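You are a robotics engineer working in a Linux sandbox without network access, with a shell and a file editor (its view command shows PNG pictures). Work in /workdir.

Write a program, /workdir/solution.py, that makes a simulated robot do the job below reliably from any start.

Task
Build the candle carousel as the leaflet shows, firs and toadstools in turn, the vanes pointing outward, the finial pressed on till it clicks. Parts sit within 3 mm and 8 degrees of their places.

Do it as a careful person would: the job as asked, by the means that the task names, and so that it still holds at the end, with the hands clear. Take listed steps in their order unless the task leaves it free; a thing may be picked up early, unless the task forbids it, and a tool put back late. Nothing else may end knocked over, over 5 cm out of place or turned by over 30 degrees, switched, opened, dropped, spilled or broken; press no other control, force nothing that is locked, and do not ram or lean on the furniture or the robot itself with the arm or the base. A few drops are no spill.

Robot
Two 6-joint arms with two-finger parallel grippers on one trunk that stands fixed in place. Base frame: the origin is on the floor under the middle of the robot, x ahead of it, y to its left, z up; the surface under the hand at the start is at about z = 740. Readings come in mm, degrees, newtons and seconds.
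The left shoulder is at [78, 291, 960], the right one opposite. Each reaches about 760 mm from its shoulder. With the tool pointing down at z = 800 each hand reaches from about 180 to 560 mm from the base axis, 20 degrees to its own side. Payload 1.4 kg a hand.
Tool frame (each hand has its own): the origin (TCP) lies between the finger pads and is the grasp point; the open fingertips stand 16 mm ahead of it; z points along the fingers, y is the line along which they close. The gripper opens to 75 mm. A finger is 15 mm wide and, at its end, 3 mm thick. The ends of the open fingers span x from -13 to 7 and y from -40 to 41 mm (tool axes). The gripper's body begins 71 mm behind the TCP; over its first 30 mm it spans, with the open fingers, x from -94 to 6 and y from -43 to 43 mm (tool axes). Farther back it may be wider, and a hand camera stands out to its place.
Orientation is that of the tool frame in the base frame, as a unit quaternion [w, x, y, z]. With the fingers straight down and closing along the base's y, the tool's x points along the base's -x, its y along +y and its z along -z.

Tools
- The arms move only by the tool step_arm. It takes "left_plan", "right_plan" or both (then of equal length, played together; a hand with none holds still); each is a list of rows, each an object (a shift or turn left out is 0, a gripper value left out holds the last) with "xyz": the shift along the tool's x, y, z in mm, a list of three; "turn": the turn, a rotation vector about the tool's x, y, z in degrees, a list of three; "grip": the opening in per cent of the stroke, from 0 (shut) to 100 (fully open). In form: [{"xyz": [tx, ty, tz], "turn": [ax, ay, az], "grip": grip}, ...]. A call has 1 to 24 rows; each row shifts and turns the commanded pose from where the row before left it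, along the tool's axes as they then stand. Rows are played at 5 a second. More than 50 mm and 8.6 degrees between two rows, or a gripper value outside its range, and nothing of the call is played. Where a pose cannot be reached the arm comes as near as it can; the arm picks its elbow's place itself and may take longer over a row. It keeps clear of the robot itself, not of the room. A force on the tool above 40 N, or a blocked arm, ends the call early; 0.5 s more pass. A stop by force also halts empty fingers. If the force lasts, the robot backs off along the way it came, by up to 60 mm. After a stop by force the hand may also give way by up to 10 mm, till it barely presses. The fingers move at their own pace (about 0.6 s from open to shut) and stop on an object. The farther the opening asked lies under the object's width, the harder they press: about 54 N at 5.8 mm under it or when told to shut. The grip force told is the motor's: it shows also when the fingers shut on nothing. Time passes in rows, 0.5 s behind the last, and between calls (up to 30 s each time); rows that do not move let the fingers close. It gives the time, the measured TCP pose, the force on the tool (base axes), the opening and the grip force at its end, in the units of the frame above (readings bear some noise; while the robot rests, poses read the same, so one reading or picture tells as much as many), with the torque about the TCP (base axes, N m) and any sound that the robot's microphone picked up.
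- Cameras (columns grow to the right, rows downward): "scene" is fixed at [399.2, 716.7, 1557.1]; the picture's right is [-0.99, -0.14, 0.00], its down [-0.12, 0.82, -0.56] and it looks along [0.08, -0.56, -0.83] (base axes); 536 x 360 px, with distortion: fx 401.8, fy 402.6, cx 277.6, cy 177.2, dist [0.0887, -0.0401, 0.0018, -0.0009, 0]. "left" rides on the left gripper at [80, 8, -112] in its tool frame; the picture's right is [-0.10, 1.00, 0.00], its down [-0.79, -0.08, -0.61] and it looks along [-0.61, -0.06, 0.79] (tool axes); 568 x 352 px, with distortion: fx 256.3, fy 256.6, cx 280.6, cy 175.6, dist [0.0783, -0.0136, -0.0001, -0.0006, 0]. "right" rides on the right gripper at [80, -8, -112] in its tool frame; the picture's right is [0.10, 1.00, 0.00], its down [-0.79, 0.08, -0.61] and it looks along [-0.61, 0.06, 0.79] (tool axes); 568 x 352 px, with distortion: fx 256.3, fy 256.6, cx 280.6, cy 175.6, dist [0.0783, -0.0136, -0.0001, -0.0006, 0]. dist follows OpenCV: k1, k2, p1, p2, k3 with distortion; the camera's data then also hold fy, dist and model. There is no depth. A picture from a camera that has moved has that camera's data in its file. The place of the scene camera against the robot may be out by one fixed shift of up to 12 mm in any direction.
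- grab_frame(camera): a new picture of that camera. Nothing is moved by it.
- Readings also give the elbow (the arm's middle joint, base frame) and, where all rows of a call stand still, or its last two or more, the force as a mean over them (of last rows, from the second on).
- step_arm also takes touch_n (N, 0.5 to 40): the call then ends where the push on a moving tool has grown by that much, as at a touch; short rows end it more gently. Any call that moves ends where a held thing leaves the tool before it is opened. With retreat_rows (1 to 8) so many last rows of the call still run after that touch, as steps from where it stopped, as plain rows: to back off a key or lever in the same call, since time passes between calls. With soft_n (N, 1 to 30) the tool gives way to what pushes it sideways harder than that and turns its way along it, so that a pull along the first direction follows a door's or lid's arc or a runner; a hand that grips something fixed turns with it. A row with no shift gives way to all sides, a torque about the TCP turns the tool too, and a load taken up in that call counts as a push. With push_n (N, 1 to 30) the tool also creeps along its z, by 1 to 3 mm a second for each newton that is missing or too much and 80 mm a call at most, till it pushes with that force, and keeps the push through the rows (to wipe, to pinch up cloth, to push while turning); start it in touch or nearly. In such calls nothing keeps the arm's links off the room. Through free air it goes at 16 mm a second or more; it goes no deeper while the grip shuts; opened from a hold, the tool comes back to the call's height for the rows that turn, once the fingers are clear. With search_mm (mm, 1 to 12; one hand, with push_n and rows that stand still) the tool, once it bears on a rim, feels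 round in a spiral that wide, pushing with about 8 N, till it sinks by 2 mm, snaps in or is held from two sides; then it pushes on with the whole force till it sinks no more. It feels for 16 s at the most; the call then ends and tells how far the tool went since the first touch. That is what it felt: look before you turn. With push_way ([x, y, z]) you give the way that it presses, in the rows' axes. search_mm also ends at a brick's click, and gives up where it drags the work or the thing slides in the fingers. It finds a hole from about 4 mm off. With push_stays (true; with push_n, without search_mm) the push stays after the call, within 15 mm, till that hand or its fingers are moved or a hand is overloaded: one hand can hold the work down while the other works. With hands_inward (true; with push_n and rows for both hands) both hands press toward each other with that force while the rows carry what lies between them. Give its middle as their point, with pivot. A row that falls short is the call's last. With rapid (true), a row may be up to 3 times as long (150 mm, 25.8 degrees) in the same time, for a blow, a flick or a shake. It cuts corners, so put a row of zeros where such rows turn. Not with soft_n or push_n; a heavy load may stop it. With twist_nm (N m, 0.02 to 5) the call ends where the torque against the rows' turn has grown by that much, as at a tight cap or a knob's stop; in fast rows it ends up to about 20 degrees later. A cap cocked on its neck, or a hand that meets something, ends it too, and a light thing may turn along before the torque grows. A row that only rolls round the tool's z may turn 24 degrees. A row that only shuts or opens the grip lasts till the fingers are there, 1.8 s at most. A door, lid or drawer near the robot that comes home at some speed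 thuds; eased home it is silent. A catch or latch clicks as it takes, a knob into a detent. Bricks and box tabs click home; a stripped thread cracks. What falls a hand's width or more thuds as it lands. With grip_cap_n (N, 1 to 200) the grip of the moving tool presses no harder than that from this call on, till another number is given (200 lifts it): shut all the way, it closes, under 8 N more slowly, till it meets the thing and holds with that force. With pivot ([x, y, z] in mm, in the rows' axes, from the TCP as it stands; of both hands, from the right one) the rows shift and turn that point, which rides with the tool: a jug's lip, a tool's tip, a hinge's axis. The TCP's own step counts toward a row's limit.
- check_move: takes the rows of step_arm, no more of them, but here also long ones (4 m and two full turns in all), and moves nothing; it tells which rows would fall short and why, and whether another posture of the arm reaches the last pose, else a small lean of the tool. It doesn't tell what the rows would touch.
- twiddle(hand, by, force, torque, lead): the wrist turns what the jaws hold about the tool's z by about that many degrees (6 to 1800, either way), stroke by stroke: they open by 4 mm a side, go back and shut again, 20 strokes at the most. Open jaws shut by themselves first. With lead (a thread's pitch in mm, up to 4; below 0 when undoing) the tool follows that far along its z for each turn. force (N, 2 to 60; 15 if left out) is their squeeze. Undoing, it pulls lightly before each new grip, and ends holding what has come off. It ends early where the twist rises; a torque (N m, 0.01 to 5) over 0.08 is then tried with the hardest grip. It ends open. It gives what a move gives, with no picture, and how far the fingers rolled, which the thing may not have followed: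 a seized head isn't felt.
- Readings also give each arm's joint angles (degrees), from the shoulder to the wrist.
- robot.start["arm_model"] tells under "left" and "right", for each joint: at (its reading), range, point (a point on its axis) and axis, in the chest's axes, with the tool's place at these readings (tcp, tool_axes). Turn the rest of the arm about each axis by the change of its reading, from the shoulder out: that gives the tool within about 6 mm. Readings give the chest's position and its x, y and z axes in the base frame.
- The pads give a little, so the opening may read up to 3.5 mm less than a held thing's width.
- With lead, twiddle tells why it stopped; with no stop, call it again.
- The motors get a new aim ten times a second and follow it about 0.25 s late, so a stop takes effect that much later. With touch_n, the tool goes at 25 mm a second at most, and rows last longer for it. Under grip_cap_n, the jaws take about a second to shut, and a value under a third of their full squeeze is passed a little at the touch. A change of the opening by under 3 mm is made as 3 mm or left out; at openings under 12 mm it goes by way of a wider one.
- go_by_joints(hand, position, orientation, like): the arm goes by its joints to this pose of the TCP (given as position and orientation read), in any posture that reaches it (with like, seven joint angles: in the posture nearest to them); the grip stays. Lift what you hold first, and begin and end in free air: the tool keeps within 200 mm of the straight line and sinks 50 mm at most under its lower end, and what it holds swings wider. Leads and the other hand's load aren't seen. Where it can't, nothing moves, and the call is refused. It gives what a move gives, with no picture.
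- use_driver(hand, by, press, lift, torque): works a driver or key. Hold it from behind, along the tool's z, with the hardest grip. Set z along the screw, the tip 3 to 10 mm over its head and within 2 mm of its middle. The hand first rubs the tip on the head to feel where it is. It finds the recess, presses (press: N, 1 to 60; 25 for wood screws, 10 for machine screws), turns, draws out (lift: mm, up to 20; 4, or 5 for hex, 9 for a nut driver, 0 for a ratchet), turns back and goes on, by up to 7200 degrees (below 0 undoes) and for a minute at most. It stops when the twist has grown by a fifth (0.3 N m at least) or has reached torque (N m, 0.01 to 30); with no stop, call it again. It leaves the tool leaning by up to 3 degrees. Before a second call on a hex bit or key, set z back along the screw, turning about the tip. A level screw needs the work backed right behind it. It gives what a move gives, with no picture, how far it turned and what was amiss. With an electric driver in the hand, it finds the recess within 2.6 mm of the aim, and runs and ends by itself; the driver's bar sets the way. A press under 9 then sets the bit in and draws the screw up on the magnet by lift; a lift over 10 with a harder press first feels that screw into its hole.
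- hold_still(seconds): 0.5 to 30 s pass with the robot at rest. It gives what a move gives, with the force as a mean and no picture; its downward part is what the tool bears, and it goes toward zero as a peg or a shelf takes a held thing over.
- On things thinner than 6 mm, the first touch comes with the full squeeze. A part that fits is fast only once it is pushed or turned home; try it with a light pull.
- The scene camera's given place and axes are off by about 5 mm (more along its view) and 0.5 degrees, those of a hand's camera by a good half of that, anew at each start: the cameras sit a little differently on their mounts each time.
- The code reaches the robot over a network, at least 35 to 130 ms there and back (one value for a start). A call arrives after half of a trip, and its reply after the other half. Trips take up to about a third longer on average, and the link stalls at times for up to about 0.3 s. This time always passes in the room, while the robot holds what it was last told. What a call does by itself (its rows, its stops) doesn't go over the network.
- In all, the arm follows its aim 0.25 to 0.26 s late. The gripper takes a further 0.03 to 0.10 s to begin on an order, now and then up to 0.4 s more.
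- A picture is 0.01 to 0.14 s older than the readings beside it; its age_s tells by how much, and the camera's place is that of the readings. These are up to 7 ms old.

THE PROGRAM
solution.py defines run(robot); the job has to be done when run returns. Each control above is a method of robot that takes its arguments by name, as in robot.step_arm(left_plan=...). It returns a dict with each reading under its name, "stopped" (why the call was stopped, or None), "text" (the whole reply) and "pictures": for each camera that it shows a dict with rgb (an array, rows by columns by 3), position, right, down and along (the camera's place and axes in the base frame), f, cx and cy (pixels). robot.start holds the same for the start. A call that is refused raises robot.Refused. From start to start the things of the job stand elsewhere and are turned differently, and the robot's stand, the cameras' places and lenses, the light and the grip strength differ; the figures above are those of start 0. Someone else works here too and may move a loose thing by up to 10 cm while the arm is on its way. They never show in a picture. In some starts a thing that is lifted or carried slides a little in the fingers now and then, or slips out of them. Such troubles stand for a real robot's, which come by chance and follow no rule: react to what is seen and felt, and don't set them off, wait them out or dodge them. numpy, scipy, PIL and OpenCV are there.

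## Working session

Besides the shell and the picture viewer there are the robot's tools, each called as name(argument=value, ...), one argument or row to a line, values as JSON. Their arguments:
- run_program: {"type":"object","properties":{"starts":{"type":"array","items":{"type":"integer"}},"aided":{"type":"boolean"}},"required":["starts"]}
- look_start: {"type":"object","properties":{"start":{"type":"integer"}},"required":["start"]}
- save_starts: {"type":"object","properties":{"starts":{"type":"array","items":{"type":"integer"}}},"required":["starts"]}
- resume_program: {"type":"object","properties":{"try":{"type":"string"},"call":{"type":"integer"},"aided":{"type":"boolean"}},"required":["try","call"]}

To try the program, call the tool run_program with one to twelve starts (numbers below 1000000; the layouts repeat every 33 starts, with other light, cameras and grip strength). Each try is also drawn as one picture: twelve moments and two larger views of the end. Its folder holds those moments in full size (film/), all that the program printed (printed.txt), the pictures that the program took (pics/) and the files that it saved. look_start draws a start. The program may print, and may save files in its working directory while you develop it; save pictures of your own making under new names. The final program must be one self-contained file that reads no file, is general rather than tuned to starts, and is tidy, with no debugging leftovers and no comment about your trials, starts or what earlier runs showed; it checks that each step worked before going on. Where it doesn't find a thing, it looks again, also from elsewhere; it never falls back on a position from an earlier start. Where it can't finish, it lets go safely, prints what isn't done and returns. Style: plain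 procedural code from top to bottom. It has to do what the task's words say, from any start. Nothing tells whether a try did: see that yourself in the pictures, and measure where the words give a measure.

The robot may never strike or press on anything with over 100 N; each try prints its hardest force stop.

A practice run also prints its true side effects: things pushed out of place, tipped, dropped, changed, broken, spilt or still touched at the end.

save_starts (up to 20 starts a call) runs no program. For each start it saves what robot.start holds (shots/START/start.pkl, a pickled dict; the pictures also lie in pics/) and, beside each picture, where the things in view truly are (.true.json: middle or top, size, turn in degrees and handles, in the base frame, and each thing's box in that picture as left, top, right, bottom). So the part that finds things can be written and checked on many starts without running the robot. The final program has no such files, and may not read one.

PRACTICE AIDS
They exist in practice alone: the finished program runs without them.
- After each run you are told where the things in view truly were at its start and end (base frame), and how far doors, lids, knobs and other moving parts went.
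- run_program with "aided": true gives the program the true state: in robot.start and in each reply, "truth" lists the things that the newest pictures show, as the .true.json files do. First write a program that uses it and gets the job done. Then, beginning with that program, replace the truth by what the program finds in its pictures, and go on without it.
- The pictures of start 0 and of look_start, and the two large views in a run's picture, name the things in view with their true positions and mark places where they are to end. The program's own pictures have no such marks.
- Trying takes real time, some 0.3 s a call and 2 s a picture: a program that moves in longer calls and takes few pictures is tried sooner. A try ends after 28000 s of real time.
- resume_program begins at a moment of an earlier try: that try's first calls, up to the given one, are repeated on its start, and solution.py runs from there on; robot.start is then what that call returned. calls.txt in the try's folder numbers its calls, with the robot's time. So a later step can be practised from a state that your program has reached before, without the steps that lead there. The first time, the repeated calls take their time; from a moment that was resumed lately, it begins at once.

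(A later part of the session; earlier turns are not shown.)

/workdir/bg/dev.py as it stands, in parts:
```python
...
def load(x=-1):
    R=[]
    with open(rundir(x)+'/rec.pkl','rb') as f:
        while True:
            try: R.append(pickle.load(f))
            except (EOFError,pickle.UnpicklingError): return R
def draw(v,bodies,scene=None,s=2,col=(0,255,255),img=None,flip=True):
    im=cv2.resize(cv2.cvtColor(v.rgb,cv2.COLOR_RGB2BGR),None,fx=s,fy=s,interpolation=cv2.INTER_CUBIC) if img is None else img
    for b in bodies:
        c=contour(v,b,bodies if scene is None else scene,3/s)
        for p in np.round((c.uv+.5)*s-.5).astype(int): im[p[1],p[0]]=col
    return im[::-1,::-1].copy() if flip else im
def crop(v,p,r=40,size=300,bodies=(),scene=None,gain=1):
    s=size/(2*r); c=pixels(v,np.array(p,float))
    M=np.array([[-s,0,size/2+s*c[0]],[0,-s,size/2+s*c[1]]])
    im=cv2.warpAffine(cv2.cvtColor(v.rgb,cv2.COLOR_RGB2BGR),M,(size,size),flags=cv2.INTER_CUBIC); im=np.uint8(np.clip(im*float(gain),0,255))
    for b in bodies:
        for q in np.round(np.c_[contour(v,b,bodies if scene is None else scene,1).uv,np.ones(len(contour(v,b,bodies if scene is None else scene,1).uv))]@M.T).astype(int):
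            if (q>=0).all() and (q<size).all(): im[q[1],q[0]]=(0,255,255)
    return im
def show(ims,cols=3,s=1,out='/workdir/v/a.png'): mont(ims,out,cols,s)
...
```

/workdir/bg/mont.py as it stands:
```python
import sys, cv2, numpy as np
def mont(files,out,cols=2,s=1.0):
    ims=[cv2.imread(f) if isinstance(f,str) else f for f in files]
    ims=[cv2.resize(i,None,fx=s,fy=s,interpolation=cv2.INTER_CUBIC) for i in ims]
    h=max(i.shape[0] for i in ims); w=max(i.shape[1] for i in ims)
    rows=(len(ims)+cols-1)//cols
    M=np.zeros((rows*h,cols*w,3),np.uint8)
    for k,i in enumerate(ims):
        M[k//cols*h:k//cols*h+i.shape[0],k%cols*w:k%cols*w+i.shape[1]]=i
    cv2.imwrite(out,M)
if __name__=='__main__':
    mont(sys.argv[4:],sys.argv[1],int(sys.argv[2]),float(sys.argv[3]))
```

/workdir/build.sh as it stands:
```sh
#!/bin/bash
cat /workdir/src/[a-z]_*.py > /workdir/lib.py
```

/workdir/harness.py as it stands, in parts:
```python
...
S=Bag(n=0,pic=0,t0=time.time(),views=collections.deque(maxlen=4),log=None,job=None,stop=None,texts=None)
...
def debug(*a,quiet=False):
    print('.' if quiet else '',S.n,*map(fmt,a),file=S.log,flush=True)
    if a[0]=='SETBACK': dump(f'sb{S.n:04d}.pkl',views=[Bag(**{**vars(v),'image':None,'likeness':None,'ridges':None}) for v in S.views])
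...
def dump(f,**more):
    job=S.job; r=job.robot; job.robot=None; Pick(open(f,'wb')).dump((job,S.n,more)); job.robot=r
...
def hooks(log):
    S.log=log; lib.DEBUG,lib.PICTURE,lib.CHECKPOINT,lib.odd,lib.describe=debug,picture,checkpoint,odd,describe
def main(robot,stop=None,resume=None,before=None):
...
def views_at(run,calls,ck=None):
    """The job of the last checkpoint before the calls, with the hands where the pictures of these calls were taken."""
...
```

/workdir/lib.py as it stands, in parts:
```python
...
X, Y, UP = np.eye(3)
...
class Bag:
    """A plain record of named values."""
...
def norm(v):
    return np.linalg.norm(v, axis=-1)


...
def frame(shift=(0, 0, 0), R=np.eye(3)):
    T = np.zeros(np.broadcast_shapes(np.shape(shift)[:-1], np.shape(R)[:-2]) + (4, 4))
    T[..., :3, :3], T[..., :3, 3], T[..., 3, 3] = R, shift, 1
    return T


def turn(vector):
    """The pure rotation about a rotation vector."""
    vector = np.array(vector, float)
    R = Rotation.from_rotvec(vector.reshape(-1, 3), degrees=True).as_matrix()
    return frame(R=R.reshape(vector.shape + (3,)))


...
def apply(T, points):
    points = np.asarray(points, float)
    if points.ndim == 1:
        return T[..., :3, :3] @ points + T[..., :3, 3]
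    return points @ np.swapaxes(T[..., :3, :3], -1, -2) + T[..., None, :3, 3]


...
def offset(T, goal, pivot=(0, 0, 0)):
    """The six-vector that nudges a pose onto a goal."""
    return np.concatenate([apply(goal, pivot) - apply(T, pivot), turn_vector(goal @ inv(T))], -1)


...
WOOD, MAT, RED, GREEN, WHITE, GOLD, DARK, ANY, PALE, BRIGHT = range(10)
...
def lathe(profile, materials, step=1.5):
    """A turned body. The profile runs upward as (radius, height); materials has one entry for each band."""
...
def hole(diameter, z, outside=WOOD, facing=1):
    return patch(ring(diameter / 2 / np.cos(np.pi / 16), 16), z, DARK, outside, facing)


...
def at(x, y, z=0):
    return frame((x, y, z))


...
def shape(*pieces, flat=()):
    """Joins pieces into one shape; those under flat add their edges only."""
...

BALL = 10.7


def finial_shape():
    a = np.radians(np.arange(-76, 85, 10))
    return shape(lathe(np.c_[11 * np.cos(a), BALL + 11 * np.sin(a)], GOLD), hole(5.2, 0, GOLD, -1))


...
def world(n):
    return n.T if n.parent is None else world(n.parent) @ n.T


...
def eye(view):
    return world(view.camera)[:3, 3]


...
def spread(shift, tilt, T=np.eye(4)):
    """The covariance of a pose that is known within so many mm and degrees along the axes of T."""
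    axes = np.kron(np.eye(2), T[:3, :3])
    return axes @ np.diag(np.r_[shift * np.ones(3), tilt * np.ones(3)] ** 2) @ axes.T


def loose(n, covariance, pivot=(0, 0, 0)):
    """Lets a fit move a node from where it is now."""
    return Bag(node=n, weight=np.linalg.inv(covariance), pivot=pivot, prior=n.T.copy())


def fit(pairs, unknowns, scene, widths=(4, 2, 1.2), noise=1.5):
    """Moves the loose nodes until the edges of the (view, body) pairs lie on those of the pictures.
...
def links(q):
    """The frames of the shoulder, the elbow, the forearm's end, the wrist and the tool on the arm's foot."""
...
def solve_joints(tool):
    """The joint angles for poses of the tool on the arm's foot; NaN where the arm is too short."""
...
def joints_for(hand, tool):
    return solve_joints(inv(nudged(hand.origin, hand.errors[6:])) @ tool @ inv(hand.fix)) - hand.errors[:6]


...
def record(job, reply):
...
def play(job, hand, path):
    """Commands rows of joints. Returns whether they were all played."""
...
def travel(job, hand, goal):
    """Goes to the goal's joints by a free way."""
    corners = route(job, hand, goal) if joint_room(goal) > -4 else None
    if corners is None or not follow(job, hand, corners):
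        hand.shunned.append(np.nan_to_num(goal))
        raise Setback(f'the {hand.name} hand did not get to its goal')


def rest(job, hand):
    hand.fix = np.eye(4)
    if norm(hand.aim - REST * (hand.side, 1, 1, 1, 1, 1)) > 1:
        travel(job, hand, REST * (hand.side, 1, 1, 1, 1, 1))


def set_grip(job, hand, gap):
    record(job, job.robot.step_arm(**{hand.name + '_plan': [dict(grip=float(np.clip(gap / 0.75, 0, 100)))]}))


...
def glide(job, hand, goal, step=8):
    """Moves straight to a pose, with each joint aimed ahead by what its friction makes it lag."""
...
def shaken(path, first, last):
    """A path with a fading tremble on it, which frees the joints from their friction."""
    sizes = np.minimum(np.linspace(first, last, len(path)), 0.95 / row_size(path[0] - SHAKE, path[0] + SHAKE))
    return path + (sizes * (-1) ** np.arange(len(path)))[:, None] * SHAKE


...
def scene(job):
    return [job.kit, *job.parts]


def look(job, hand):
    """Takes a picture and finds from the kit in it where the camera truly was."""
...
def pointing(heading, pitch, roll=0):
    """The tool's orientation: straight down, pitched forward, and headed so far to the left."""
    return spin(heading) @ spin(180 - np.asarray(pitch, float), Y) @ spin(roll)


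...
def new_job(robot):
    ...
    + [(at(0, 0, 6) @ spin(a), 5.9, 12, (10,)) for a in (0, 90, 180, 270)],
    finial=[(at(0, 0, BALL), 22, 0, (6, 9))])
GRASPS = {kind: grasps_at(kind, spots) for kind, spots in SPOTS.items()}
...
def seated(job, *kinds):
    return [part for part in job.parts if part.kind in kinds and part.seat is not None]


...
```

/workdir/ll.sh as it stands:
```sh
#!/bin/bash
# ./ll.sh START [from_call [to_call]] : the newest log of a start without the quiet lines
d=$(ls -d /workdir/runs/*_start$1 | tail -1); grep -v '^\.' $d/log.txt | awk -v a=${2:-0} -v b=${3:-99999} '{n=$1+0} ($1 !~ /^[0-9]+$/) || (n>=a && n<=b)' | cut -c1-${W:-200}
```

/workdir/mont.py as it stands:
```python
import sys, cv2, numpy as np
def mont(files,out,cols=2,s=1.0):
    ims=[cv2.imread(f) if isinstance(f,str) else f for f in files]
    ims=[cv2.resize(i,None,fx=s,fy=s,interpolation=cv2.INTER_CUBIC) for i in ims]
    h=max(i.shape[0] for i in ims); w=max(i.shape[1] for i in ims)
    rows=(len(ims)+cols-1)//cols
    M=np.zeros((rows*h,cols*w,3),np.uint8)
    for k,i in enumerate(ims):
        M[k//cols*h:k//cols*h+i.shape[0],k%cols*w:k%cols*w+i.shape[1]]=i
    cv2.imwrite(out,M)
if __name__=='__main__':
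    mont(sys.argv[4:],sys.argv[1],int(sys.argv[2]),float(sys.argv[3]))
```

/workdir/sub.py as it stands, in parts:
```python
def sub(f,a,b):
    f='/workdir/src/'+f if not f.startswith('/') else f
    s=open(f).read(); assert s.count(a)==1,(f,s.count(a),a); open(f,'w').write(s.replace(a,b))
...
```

View /workdir/v/a.png

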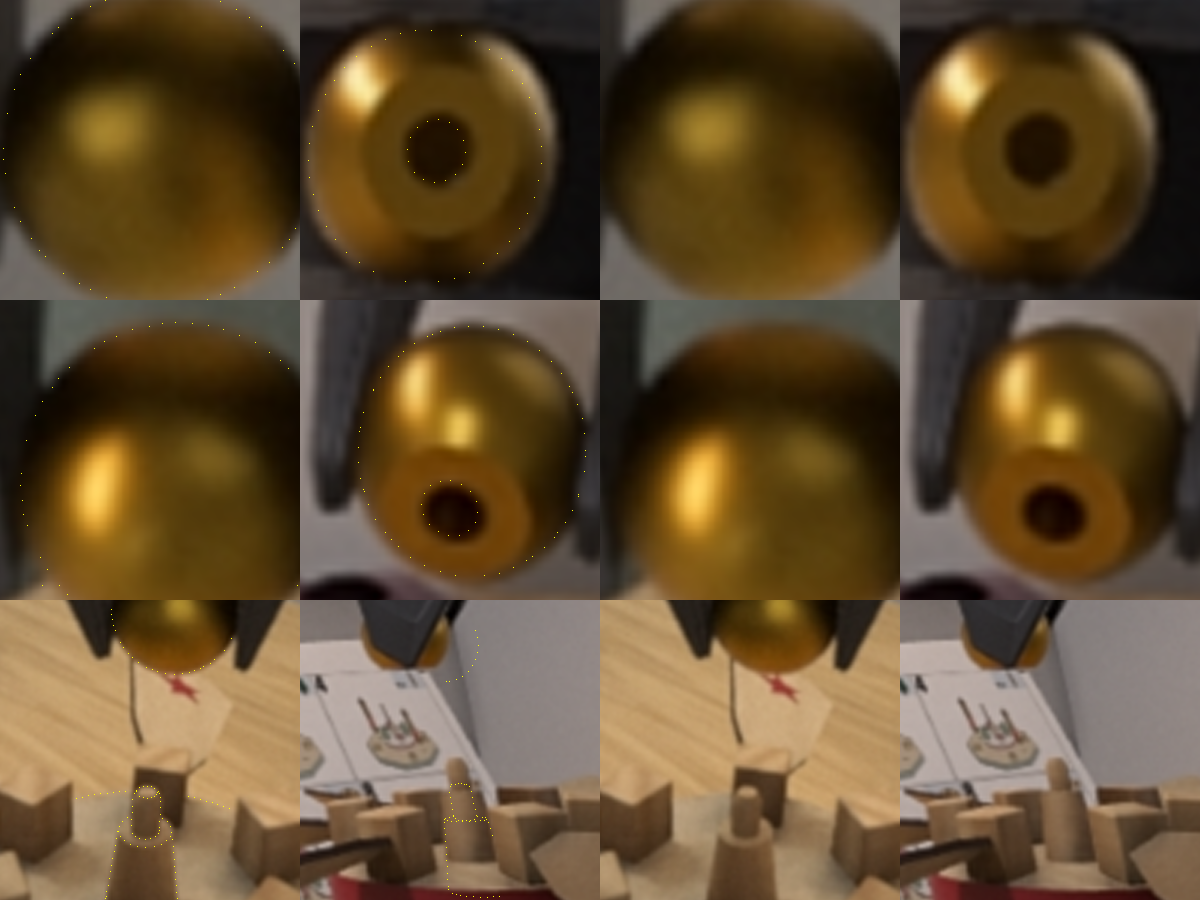

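```bash
cd /workdir; ./ll.sh 66 1040 1200 | cut -c1-170 | head -50; ls runs/022_start66/dbg1*.png runs/022_start95/dbg1[3-9]*.png | xargs -n1 basename | tr '\n' ' '; grep -n "grab_frame" runs/022_start93/calls.txt | awk '$1+0>0' | sed -n '1,2p'; awk '$1>=995 && $1<=1036' runs/022_start93/calls.txt | cut -c1-60 | grep grab | tr '\n' ';'
```

```text
 1041 hold vane [(0.63), (0.57)] 173 1.0 [0.4 -0. -0.8 0.1 -0.6 0.1]
 1041 pushed [0.2 -0. 0.5 1. -2.2 2.7] [0.8 0.5 0.8] False
 1046 left vane 0.61 282 [0.2 -0.5 0.1 -0.8 2.8 0.5] [([-0.07, 0.83, 137.66, -0.11, 0.07, 87.9 ])]
 1046 -- 1201s cpu233 344MB 19 seated
 1046 fetch ['finial'] ('finial', 'left', 5, 0, 'at[-3.03 -0.53 19.16] w22 tilt20', ([-152., -266., 10.]), 0)
 1051 before finial 0.8 48 True [0. 0.8 0.7 -0.1 -0. -0. ]
 1054 reached finial 1 [0.1 -0.3 -1.6]
 1057 hold finial [(0.63)] 46 22.8 [-1.2 -0. -3.5 -0. -0.3 0.1]
 1057 -- 1213s cpu236 344MB 19 seated
 1058 hold finial [(0.69)] 48 22.8 [0.8 0.1 -1.3 -0.1 0.3 0.1]
 1059 hole 0.96 117.0 58.0
 1064 hold finial [(0.66), (0.52)] 104 22.8 [0. -0.2 -0.1 -1. 0.6 0.5]
 1064 hole 0.0 60.0 59.0
 1065 hole 1.72 118.0 54.0
 1065 deliver finial left inf None
 1071 SETBACK the finial cannot be set from this grasp
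 1071 -- 1240s cpu245 344MB 19 seated
 1082 -- 1250s cpu248 344MB 19 seated
 1082 fetch ['finial'] ('finial', 'right', 8, 0, 'at[-0.78 -4.43 18.49] w22 tilt30', ([-112., -317., 10.]), 0)
 1085 before finial 0.69 46 True [-0.7 -0.7 0.6 -0. 0. -0.1]
 1091 reached finial 0.8 [0.3 -0. 0.2]
 1094 hold finial [(0.59)] 46 22.8 [-0. 0. -2.2 0.1 -0.1 -0. ]
 1094 -- 1261s cpu250 344MB 19 seated
 1095 hold finial [(0.64)] 45 22.8 [0.4 -0. -0.9 0. 0.2 0. ]
 1096 hole 1.03 122.0 58.0
 1101 hold finial [(0.66), (0.64)] 101 22.8 [0.4 -0.3 -1.1 -1.5 1.9 1. ]
 1101 hole 0.0 61.0 59.0
 1102 hole 1.32 113.0 53.0
 1107 hold finial [(0.45), (0.55)] 104 22.8 [0.5 0.1 -1.4 -1.1 -3.1 0.9]
 1107 hole 0.0 37.0 13.0
 1108 hole 0.0 98.0 23.0
 1114 hold finial [(0.74), (0.64)] 104 22.8 [0.1 0.1 -0.7 -0.2 3.5 -0.1]
 1114 hole 2.12 7.0 29.0
 1114 deliver finial right 1.2 None
 1120 hold finial [(0.77), (0.0)] 46 22.8 [0.5 0.1 -0.6 -0. 0.1 -0. ]
 1120 spin hub 0.0 [0.49 0.49 0.49 0.5 ] 0.49
 1120 hold finial [(0.81), (0.0)] 47 22.8 [0.2 -0. -0.4 -0. 0. -0. ]
 1143 line_up [-2.3 2. 5.1] [-0.2 1.9 -1.1] [1.5 -0.9 1.2] [1.7 0.3 -2. ] [-1.4 -1.7 3.2] [0.1 -1.9 0.7] [-0.7 -1. 0.4]
 1146 entry [-0.5 -0.8 2.2] [1.7 2.8 3. ]
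 1149 entry [-0.4 -0.9 2.2] [1.1 -0.5 1.1]
 1167 line_up [2.9 5.5 1.9] [0.7 -0.5 -0.9] [-1.4 1.6 -0.9] [0.5 -0.9 -0.6] [0. -0.5 1.5]
 1170 entry [4. 0.9 -3.9] [2.3 2.8 -0.1]
 1173 pushed [6. 2. -0.7 1.4 -0.5 0.8] [1.1 1.1 1. ] False
 1176 pushed [6.6 1.6 -1.9 4.1 -2.4 2.8] [1.3 1.5 2.2] False
 1179 pushed [7.2 1.2 -2.8 4.6 -4.1 4.4] [0.9 0.1 1.3] False
 1182 pushed [7.9 1.1 -3.9 6.5 -6. 5.1] [-0.5 -1.2 2. ] False
 1185 pushed [8.2 1.2 -4.6 7.1 -7.3 5.1] [-2.9 -2.9 2.2] False
 1188 pushed [8.6 1.4 -5.3 7.8 -9.2 4.8] [1.2 0.4 5.3] False
 1191 pushed [8.8 1.7 -5.8 8.3 -10.3 4.9] [-0.8 -1. 4.8] False
 1192 SETBACK the finial does not go home
dbg1016_swap.png dbg1029_over.png dbg1046_left.png dbg1064_hole.png dbg1101_hole.png dbg1107_hole.png dbg1114_hole.png dbg1120_over.png dbg1198_over.png dbg1205_over.png dbg1293_over.png dbg1302_over.png dbg1361_over.png dbg1409_over.png dbg1462_over.png dbg1314_left.png dbg1392_hole.png dbg1428_hole.png dbg1435_hole.png dbg1442_hole.png dbg1449_hole.png dbg1484_hole.png dbg1522_hole.png 4:4 7.6 s grab_frame
6:6 9.1 s grab_frame
995 1866.4 s grab_frame;996 1866.6 s grab_frame;997 1866.7 s grab_frame;1001 1879.0 s grab_frame;1002 1879.2 s grab_frame;1003 1879.5 s grab_frame;1008 1896.8 s grab_frame;1009 1897.0 s grab_frame;1010 1897.3 s grab_frame;1015 1917.8 s grab_frame;1016 1918.0 s grab_frame;1021 1933.9 s grab_frame;1022 1934.1 s grab_frame;1025 1941.7 s grab_frame;1026 1941.9 s grab_frame;1028 1947.7 s grab_frame;1029 1947.8 s grab_frame;1031 1953.6 s grab_frame;1032 1953.8 s grab_frame;1034 1955.1 s grab_frame;1035 1955.3 s grab_frame;
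```

```bash
cd /workdir; cat > t.py <<'E'
import harness
from harness import *
hooks(sys.stdout)
ims=[]
for run,calls,ck in (('runs/022_start93',[1022,1021],'ck0995.pkl'),('runs/022_start93',[1031,1032],'ck0995.pkl'),('runs/022_start66',[1120,1119],'ck1094.pkl'),('runs/022_start66',[1145,1146],'ck1094.pkl')):
    job,V=views_at(run,calls,ck)
    for v in V: ims.append(draw(v,scene(job),s=1))
show(ims,2,1)
E
python3 t.py
```

```text
. 0 look right [((0.76), 333)] [2.4 -1.2 0.2 -0.3 0.2 -0.4]
. 0 look left [((0.0), 22), ((0.66), 925)] [-2.6 1.9 -0.4 -0.5 -0.2 -0.5]
. 0 look left [((0.0), 28), ((0.64), 949)] [-3. 0.5 -0.3 -0.4 -0.2 -0.7]
. 0 look right [((0.76), 428)] [1.7 -0.7 0.4 -0.3 0.3 -0.3]
. 0 look right [((0.78), 373)] [0.6 -1.1 0. -0.3 0.4 0. ]
. 0 look left [((0.69), 217), ((0.62), 1062)] [-3. 1.2 2.2 -0.5 0.2 0.4]
. 0 look left [((0.65), 224), ((0.37), 1087)] [-3.2 -2.8 0.2 -0.6 -0.1 0.2]
. 0 look right [((0.71), 434)] [-0.7 -1.1 -1.9 0.1 0.1 0.1]
```

View /workdir/v/a.png

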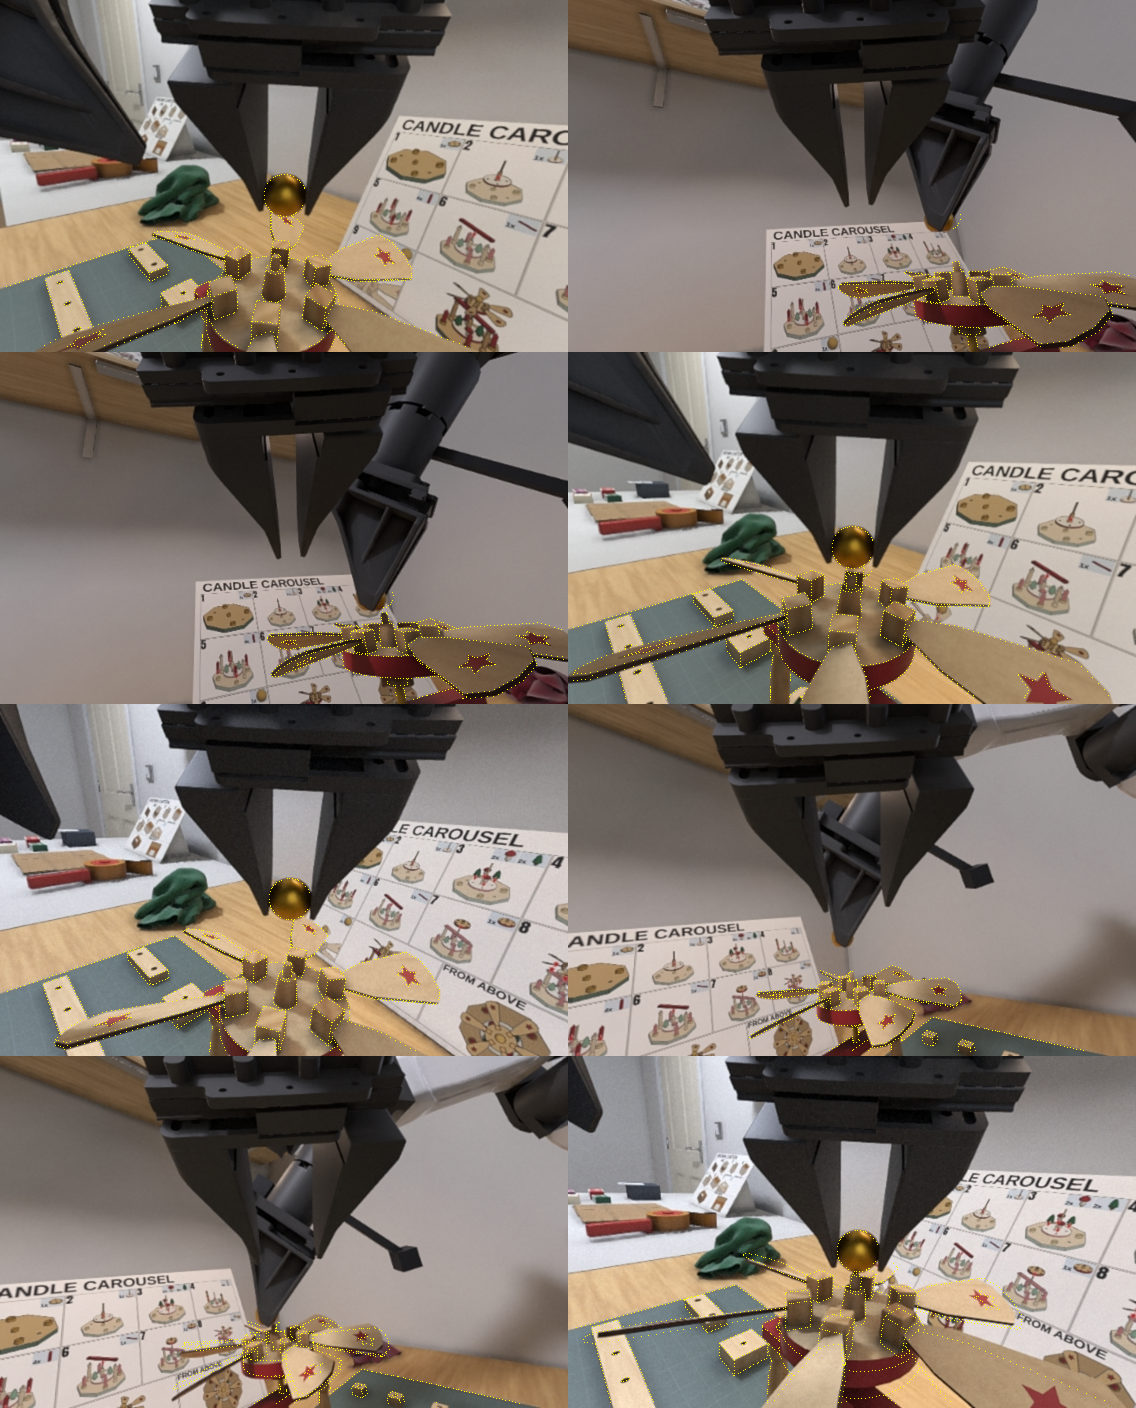

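```bash
cd /workdir; cat runs/022_start{93,66,95}/log.txt | grep " hold " | awk '{for(i=1;i<=NF;i++) if($i ~ /\)\]$/){print $(2+($1=="."))=="hold"?$(3+($1==".")):"", $(i+2); break}}' | sort | uniq -c | sort -k2,2 -k1,1nr | awk '$1>8' | tr '\n' ';'
cat > t.py <<'E'
import harness
from harness import *
hooks(open('/dev/null','w'))
ims=[]
for run,calls,ck in (('runs/022_start93',[986,989,992],'ck0981.pkl'),('runs/022_start66',[1051,1054],'ck1046.pkl')):
    job,V=views_at(run,calls,ck); f=[p for p in job.parts if p.kind=='finial'][0]
    for v in V: v.blockers=[]
    fit([(v,f) for v in V],[loose(f,spread(3,.01))],[f])
    print(apply(f.T,BALL*UP),[norm(eye(v)-apply(f.T,BALL*UP)) for v in V])
    for v in V: ims.append(crop(v,apply(f.T,BALL*UP),28,380,[f]))
job,V=views_at('runs/022_start93',[1022,1021],'ck0995.pkl'); f=job.hands[1].held
ims.append(crop(V[1],apply(world(f),BALL*UP),28,380,[f]))
show(ims,3,1)
E
python3 t.py
```

```text
     86 beam 17.0;     10 beam 16.8;     82 candle 12.6;     44 candle 12.5;    289 finial 22.8;     12 finial 22.1;     51 fir 23.0;     26 fir 19.2;     21 fir 23.1;     14 hub 11.8;      9 hub 11.9;     51 pillar 13.6;     22 pillar 13.7;     38 toadstool 23.5;     19 toadstool 23.3;     10 toadstool 23.1;     70 vane 1.0;     37 vane 34.5;     34 vane 34.3;     31 vane 10.9;     20 vane 34.6;[-107.35 -394.86    9.17] [np.float64(137.31816950512118), np.float64(137.31816950512118), np.float64(137.31816950512118)]
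[-153.01 -261.57   13.67] [np.float64(148.63108621202252), np.float64(148.63108621202252)]
```

View /workdir/v/a.png

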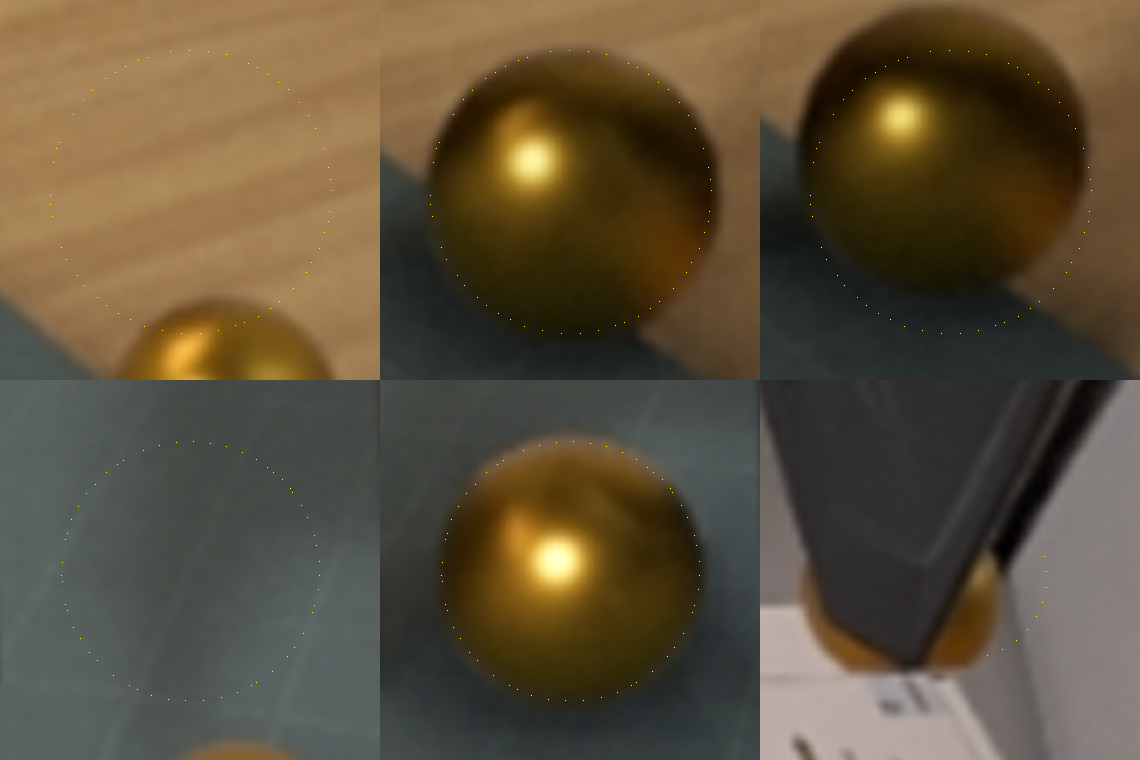

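```bash
cd /workdir; cat sub.py; python3 - <<'E'
from sub import *
sub('b_models','''BALL = 10.7
''','''BALL = 10.0
''')
sub('b_models','''    a = np.radians(np.arange(-76, 85, 10))
    return shape(lathe(np.c_[11 * np.cos(a), BALL + 11 * np.sin(a)], GOLD), hole(5.2, 0, GOLD, -1))''','''    a = np.linspace(-np.arcsin(BALL / 12), 1.48, 16)
    return shape(lathe(np.c_[12 * np.cos(a), BALL + 12 * np.sin(a)].round(3), GOLD), hole(5.7, 0, GOLD, -1))''')
sub('h_plan','finial=[(at(0, 0, BALL), 22, 0, (6, 9))])','finial=[(at(0, 0, BALL), 24, 0, (6, 9))])')
E
./build.sh
cat > t.py <<'E'
import harness
from harness import *
hooks(open('/dev/null','w'))
ims=[]
for run,calls,ck in (('runs/022_start93',[986,989,992],'ck0981.pkl'),('runs/022_start66',[1051,1054],'ck1046.pkl')):
    V=[views_at(run,[c],ck)[1][0] for c in calls]; job=S.job; f=[p for p in job.parts if p.kind=='finial'][0]
    for v in V: v.blockers=[]
    L=fit([(v,f) for v in V],[loose(f,spread(3,.01))],[f])[0]
    print(apply(f.T,BALL*UP),[norm(eye(v)-apply(f.T,BALL*UP)).round() for v in V],[(l.miss.mean().round(2),l.match.mean().round(2)) for l in L])
    for v in V[:2]: ims.append(crop(v,apply(f.T,BALL*UP),28,300,[f]))
for calls in ([1022,1021],[1032,1031]):
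  job,V=views_at('runs/022_start93',calls,'ck0995.pkl'); f=job.hands[1].held
  f.T=f.T@at(0,0,0); L=fit([(V[0],f)],[loose(f,spread(10,.01))],[f],(4,2,2,1.2))[0]; print(apply(f.T,BALL*UP))
  for v in V: ims.append(crop(v,apply(world(f),0*UP),35,300,[f,*seated(job,'hub')]))
show(ims,4,1)
E
python3 t.py
```

```text
def sub(f,a,b):
    f='/workdir/src/'+f if not f.startswith('/') else f
    s=open(f).read(); assert s.count(a)==1,(f,s.count(a),a); open(f,'w').write(s.replace(a,b))
def cut(f,a,b,new):
    f='/workdir/src/'+f if not f.startswith('/') else f
    s=open(f).read(); assert s.count(a)==1,(f,s.count(a),a); i=s.index(a); j=s.index(b,i+1) if b else len(s); open(f,'w').write(s[:i]+new+s[j:])
[-106.66 -394.67   12.73] [np.float64(175.0), np.float64(135.0), np.float64(136.0)] [(np.float64(0.08), np.float64(0.6)), (np.float64(0.22), np.float64(0.71)), (np.float64(0.04), np.float64(0.7))]
[-152.64 -262.65   13.1 ] [np.float64(191.0), np.float64(150.0)] [(np.float64(0.12), np.float64(0.82)), (np.float64(0.33), np.float64(0.64))]
[ 3.88 -0.47  1.81]
[ 4.01 -0.46  1.69]Traceback (most recent call last):
  File "<stdin>", line 2, in <module>
  File "/workdir/sub.py", line 3, in sub
    s=open(f).read(); assert s.count(a)==1,(f,s.count(a),a); open(f,'w').write(s.replace(a,b))
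      ~~~~^^^
FileNotFoundError: [Errno 2] No such file or directory: '/workdir/src/b_models'
```

View /workdir/v/a.png

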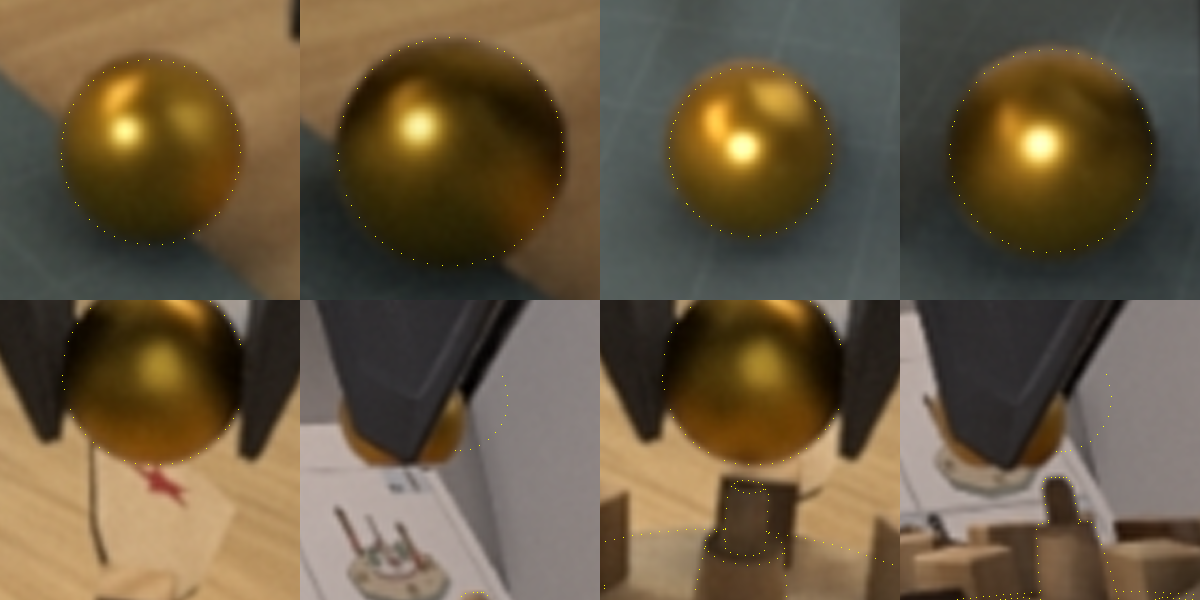

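```bash
cd /workdir; sed -i "s#else f\$#else f; f=f if f.endswith('.py') else f+'.py'#" sub.py; python3 - <<'E'
from sub import *
sub('b_models','''BALL = 10.7
''','''BALL = 10.0
''')
sub('b_models','''    a = np.radians(np.arange(-76, 85, 10))
    return shape(lathe(np.c_[11 * np.cos(a), BALL + 11 * np.sin(a)], GOLD), hole(5.2, 0, GOLD, -1))''','''    a = np.linspace(-np.arcsin(BALL / 12), 1.48, 16)
    return shape(lathe(np.c_[12 * np.cos(a), BALL + 12 * np.sin(a)].round(3), GOLD), hole(5.7, 0, GOLD, -1))''')
sub('h_plan','finial=[(at(0, 0, BALL), 22, 0, (6, 9))])','finial=[(at(0, 0, BALL), 24, 0, (6, 9))])')
E
./build.sh; python3 t.py
```

```text
[-100.68 -400.26    7.82] [np.float64(184.0), np.float64(145.0), np.float64(146.0)] [(np.float64(-0.28), np.float64(0.71)), (np.float64(0.02), np.float64(0.78)), (np.float64(-0.04), np.float64(0.81))]
[-150.95 -268.62    7.99] [np.float64(199.0), np.float64(158.0)] [(np.float64(-0.38), np.float64(0.67)), (np.float64(-0.19), np.float64(0.71))]
[-2.37  0.24 11.3 ]
[-2.26  0.24 11.23]
```

View /workdir/v/a.png

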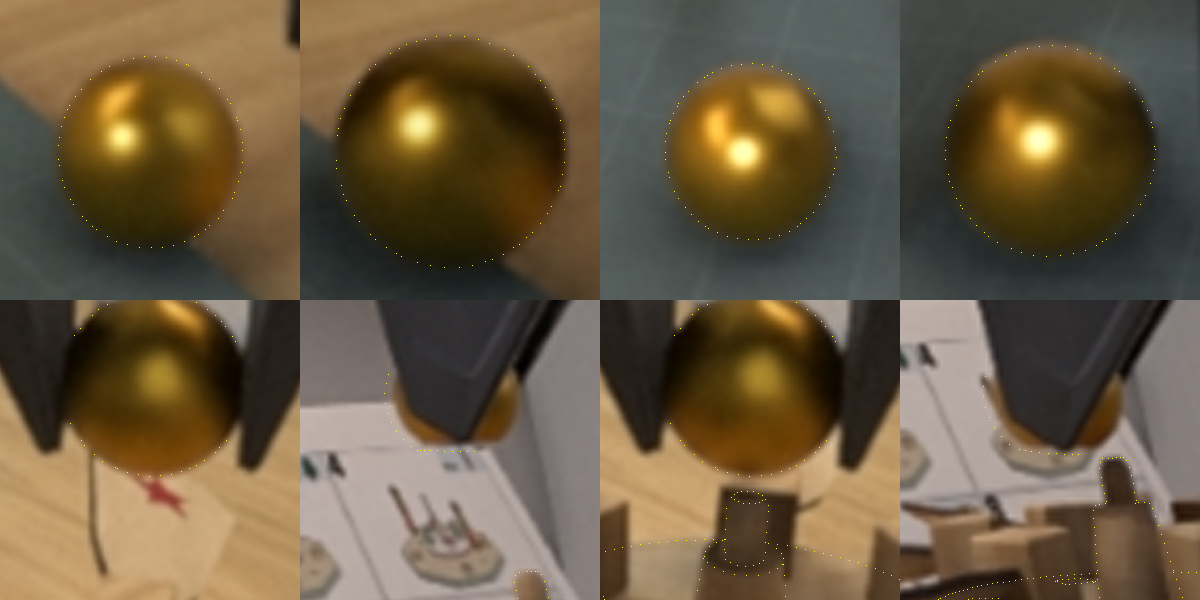

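```bash
cd /workdir; python3 - <<'E'
from sub import *
sub('b_models','BALL = 10.0','BALL = 9.6')
sub('b_models','''np.arcsin(BALL / 12), 1.48, 16)
    return shape(lathe(np.c_[12 * np.cos(a), BALL + 12 * np.sin(a)].round(3), GOLD)''','''np.arcsin(BALL / 11.7), 1.48, 16)
    return shape(lathe(11.7 * np.c_[np.cos(a), np.sin(a) - np.sin(a[0])], GOLD)''')
E
./build.sh; ls -la runs/*/rec.pkl | awk '{print $5,$9}' | sort -n | tail -5; ls runs | tr '\n' ' '; cat bg/td0.txt bg/td1.txt | cut -c1-200 | grep -E "^(2[1-9]|3[0-9]):"; cat bg/tp?.txt
```

```text
17554191 runs/012_start27/rec.pkl
26533286 runs/013_start27/rec.pkl
27737611 runs/014_start27/rec.pkl
32808179 runs/017_start27/rec.pkl
144826745 runs/016_start27/rec.pkl
002_start1 004_start0 005_start2 006_start2 007_start27 008_start27 009_start27 010_start27 011_start2 011_start5 012_start27 013_start27 014_start27 015_start27 015_start38 016_start27 017_start27 018_start33 018_start34 018_start35 018_start36 018_start37 018_start39 018_start40 018_start41 018_start42 018_start43 018_start44 018_start45 019_start38 019_start46 019_start47 019_start48 019_start49 019_start50 019_start51 019_start52 019_start53 019_start54 019_start55 019_start56 020_start57 020_start58 020_start59 020_start60 020_start61 020_start62 020_start63 020_start64 020_start65 021_start27 022_start66 022_start69 022_start71 022_start81 022_start93 022_start95 22: 31s tries 41 missing [] low  leaf [[222.0, -90.0], [276.0, 320.0]] false [(0.38, 'fir')]
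24: 12s tries 14 missing [] low  leaf [[249.0, -150.0], [288.0, 260.0]] false []
26: 20s tries 23 missing [] low  leaf [[168.0, -240.0], [156.0, 330.0]] false [(0.28, 'vane')]
28: 14s tries 17 missing [] low  leaf [[261.0, -310.0], [240.0, 100.0]] false [(0.32, 'vane')]
30: 21s tries 20 missing [] low  leaf [[195.0, -240.0], [279.0, 140.0]] false [(0.35, 'vane')]
32: 25s tries 27 missing [] low  leaf [[228.0, -110.0], [291.0, 300.0]] false [(0.39, 'vane')]
21: 39s tries 48 missing [] low  leaf [[213.0, -100.0], [150.0, 310.0]] false [(0.41, 'vane')]
23: 21s tries 24 missing [] low  leaf [[225.0, -330.0], [204.0, 80.0]] false [(0.36, 'vane')]
25: 19s tries 20 missing [] low  leaf [[333.0, -170.0], [219.0, 120.0]] false [(0.36, 'vane')]
27: 26s tries 27 missing [] low  leaf [[204.0, -300.0], [258.0, 110.0]] false [(0.37, 'vane')]
29: 37s tries 36 missing [] low  leaf [[195.0, -300.0], [201.0, 120.0]] false [(0.5, 'vane')]
31: 24s tries 23 missing [] low  leaf [[222.0, -320.0], [243.0, 90.0]] false [(0.52, 'vane')]
{'turntable': 35, 'fir': 131, 'toadstool': 111, 'pillar': 98, 'candle': 116, 'beam': 232, 'hub': 61, 'vane': 480, 'finial': 72}
0 [437.  66.]: tur l0 fir l4 l5 toa l2 l4 pil l0 l2 can r0 l0 r0 r1 bea l13 hub l2 van r10 r13 r22 rx40 rx41 T rx53 fin l6 85s
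```

```bash
cd /workdir; export OMP_NUM_THREADS=1 OPENBLAS_NUM_THREADS=1; cat > t.py <<'E'
from dev import *
def jac(q):
    P=links(q+0.01*np.eye(7,6,-1))[-1]; J=offset(P[:1],P[1:]).T/0.01   # mm/deg, deg/deg
    return np.r_[J[:3]*57.3/1000,J[3:]]
for x in (16,14):
    R=load(x); job=new_job(Bag(start=R[0])); aim={h.name:links(h.q)[-1] for h in job.hands}; D=[];Tq=[]
    for name,kw,r in R[1:]:
        if name!='step_arm' or isinstance(r,tuple): continue
        if r['stopped'] or 'out of reach' in r['text']: print('stop',len(D)); break
        for h in job.hands:
            if h.name+'_plan' in kw:
                for row in kw[h.name+'_plan']: aim[h.name]=aim[h.name]@frame(row.get('xyz',(0,0,0)))@turn(row.get('turn',(0,0,0)))
                record(job,r); W=np.r_[r[h.name+'_force'],r[h.name+'_ft_torque']]
                D.append(np.radians(solve_joints(aim[h.name])-h.q)); Tq.append(-jac(h.q).T@W)
    D,Tq=np.array(D),np.array(Tq); print(len(D))
    for j in range(6):
        A=np.c_[D[:,j],np.ones(len(D))]; k=np.linalg.lstsq(A,Tq[:,j],rcond=None)[0]; print(j,k,np.corrcoef(D[:,j],Tq[:,j])[0,1].round(2),np.degrees(D[:,j].std()).round(2),np.degrees(abs(D[:,j]).max()).round(2))
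E
python3 t.py
```

```text
263
0 [ 7.1  -0.04] 0.11 0.21 1.26
1 [21.24  0.17] 0.37 0.68 2.04
2 [25.98 -0.1 ] 0.49 0.72 2.94
3 [-6.36 -0.09] -0.17 0.62 2.35
4 [ 1.49 -0.01] 0.07 0.28 0.93
5 [ 2.13 -0.01] 0.16 0.25 1.21
50
0 [ 9.69 -0.01] 0.18 0.24 0.81
1 [11.16  0.01] 0.23 0.5 1.13
2 [49.33 -0.05] 0.67 0.47 0.92
3 [-5.04 -0.06] -0.13 0.61 1.82
4 [ 0.11 -0.01] 0.01 0.3 0.72
5 [2.83 0.  ] 0.27 0.33 0.76
```

```bash
cd /workdir; cat > solution.py <<'E'
import sys; sys.path.insert(0,'/workdir')
import harness
from harness import *
def before(job):
    hand=job.hands[0]; rest(job,job.hands[1]); set_grip(job,hand,0); L=[]
    for place,head,pitch in (((-120,250),0,10),((-130,200),-40,35),((-10,260),-20,40)):
        T=at(*place,14)@pointing(head,pitch)
        travel(job,hand,joints_for(hand,at(0,0,40)@T)); look(job,hand); glide(job,hand,T,4)
        q0=hand.q.copy(); a0=hand.aim.copy()
        P=links(q0+0.01*np.eye(7,6,-1))[-1]@at(0,0,14); J=offset(P[:1],P[1:]).T[:3]/0.01*57.3/1000
        for F in ((0,0,-3),(0,0,-6),(0,0,-10),(3,0,-10),(-3,0,-10),(0,3,-10),(0,-3,-10),(0,0,-15),(0,0,-20),(0,0,-5)):
            d=np.degrees(J.T@np.array(F)/np.array([80,80,80,20,20,20]))
            path=np.linspace(hand.aim,q0+d,4)[1:]; ok=play(job,hand,np.r_[path,shaken(np.tile(path[-1],(10,1)),1.5,0)])
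            r=record(job,job.robot.hold_still(seconds=0.5))
            L.append((F,hand.aim.copy(),hand.q.copy(),np.r_[r['left_force'],r['left_ft_torque']])); debug(F,hand.aim-hand.q,hand.q-q0,L[-1][3])
        glide(job,hand,at(0,0,40)@T,4)
    pickle.dump(L,open('stiff.pkl','wb')); raise Done
def run(robot):
    harness.main(robot,resume='/workdir/runs/022_start93/ck0981.pkl',before=before)
E
```

```text
(no output)
```

resume_program(
  try="022_start93",
  call=981,
)

```text
start 93: the program ran to its end; ended at 1993 s after 77 calls; force stops 0; side effects: none; picture: runs/023_start93/film.png
truly, at the start (base frame, mm): spindle turntable middle [474.0, 266.0, 824.0], turned -90.0 degrees; fir figure middle [523.0, 453.0, 776.0], turned 171.0 degrees; toadstool figure middle [328.0, 385.0, 769.0], turned -105.0 degrees; fir figure middle [413.0, 379.0, 776.0], turned 93.0 degrees; toadstool figure middle [234.0, -15.0, 769.0], turned -105.0 degrees; turned pillar middle [474.0, 419.0, 810.0], turned -90.0 degrees; turned pillar middle [474.0, 363.0, 810.0], turned -90.0 degrees; top beam middle [289.0, 331.0, 753.0], turned -90.0 degrees; small candle middle [274.0, 141.0, 780.0], turned -90.0 degrees; small candle middle [274.0, 91.0, 780.0], turned -90.0 degrees; small candle middle [274.0, 41.0, 780.0], turned -90.0 degrees; small candle middle [274.0, -9.0, 780.0], turned -90.0 degrees; fan hub middle [257.0, -123.0, 773.0], turned -60.0 degrees; fan vane middle [374.0, -134.0, 764.0], turned -90.0 degrees; fan vane middle [440.0, -134.0, 764.0], turned -90.0 degrees; fan vane middle [599.0, -99.0, 750.0], turned -65.0 degrees
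truly, at the end (base frame, mm): spindle turntable middle [438.0, 66.0, 832.0], turned -122.0 degrees; fir figure middle [445.0, 33.0, 811.0], turned 178.0 degrees; toadstool figure middle [470.0, 73.0, 803.0], turned -126.0 degrees; fir figure middle [431.0, 98.0, 811.0], turned 7.0 degrees; toadstool figure middle [406.0, 59.0, 803.0], turned 103.0 degrees; turned pillar middle [438.0, -3.0, 814.0], turned -119.0 degrees; turned pillar middle [438.0, 133.0, 814.0], turned -130.0 degrees; top beam middle [438.0, 65.0, 866.0], turned 90.0 degrees; small candle middle [384.0, 119.0, 798.0], turned -110.0 degrees; small candle middle [491.0, 12.0, 798.0], turned -110.0 degrees; small candle middle [492.0, 119.0, 798.0], turned -69.0 degrees; small candle middle [384.0, 12.0, 798.0], turned -60.0 degrees; fan hub middle [438.0, 66.0, 911.0], turned -21.0 degrees; fan vane middle [448.0, 4.0, 911.0], turned -81.0 degrees; fan vane middle [428.0, 128.0, 911.0], turned 99.0 degrees; fan vane middle [379.0, 88.0, 911.0], turned 159.0 degrees
```

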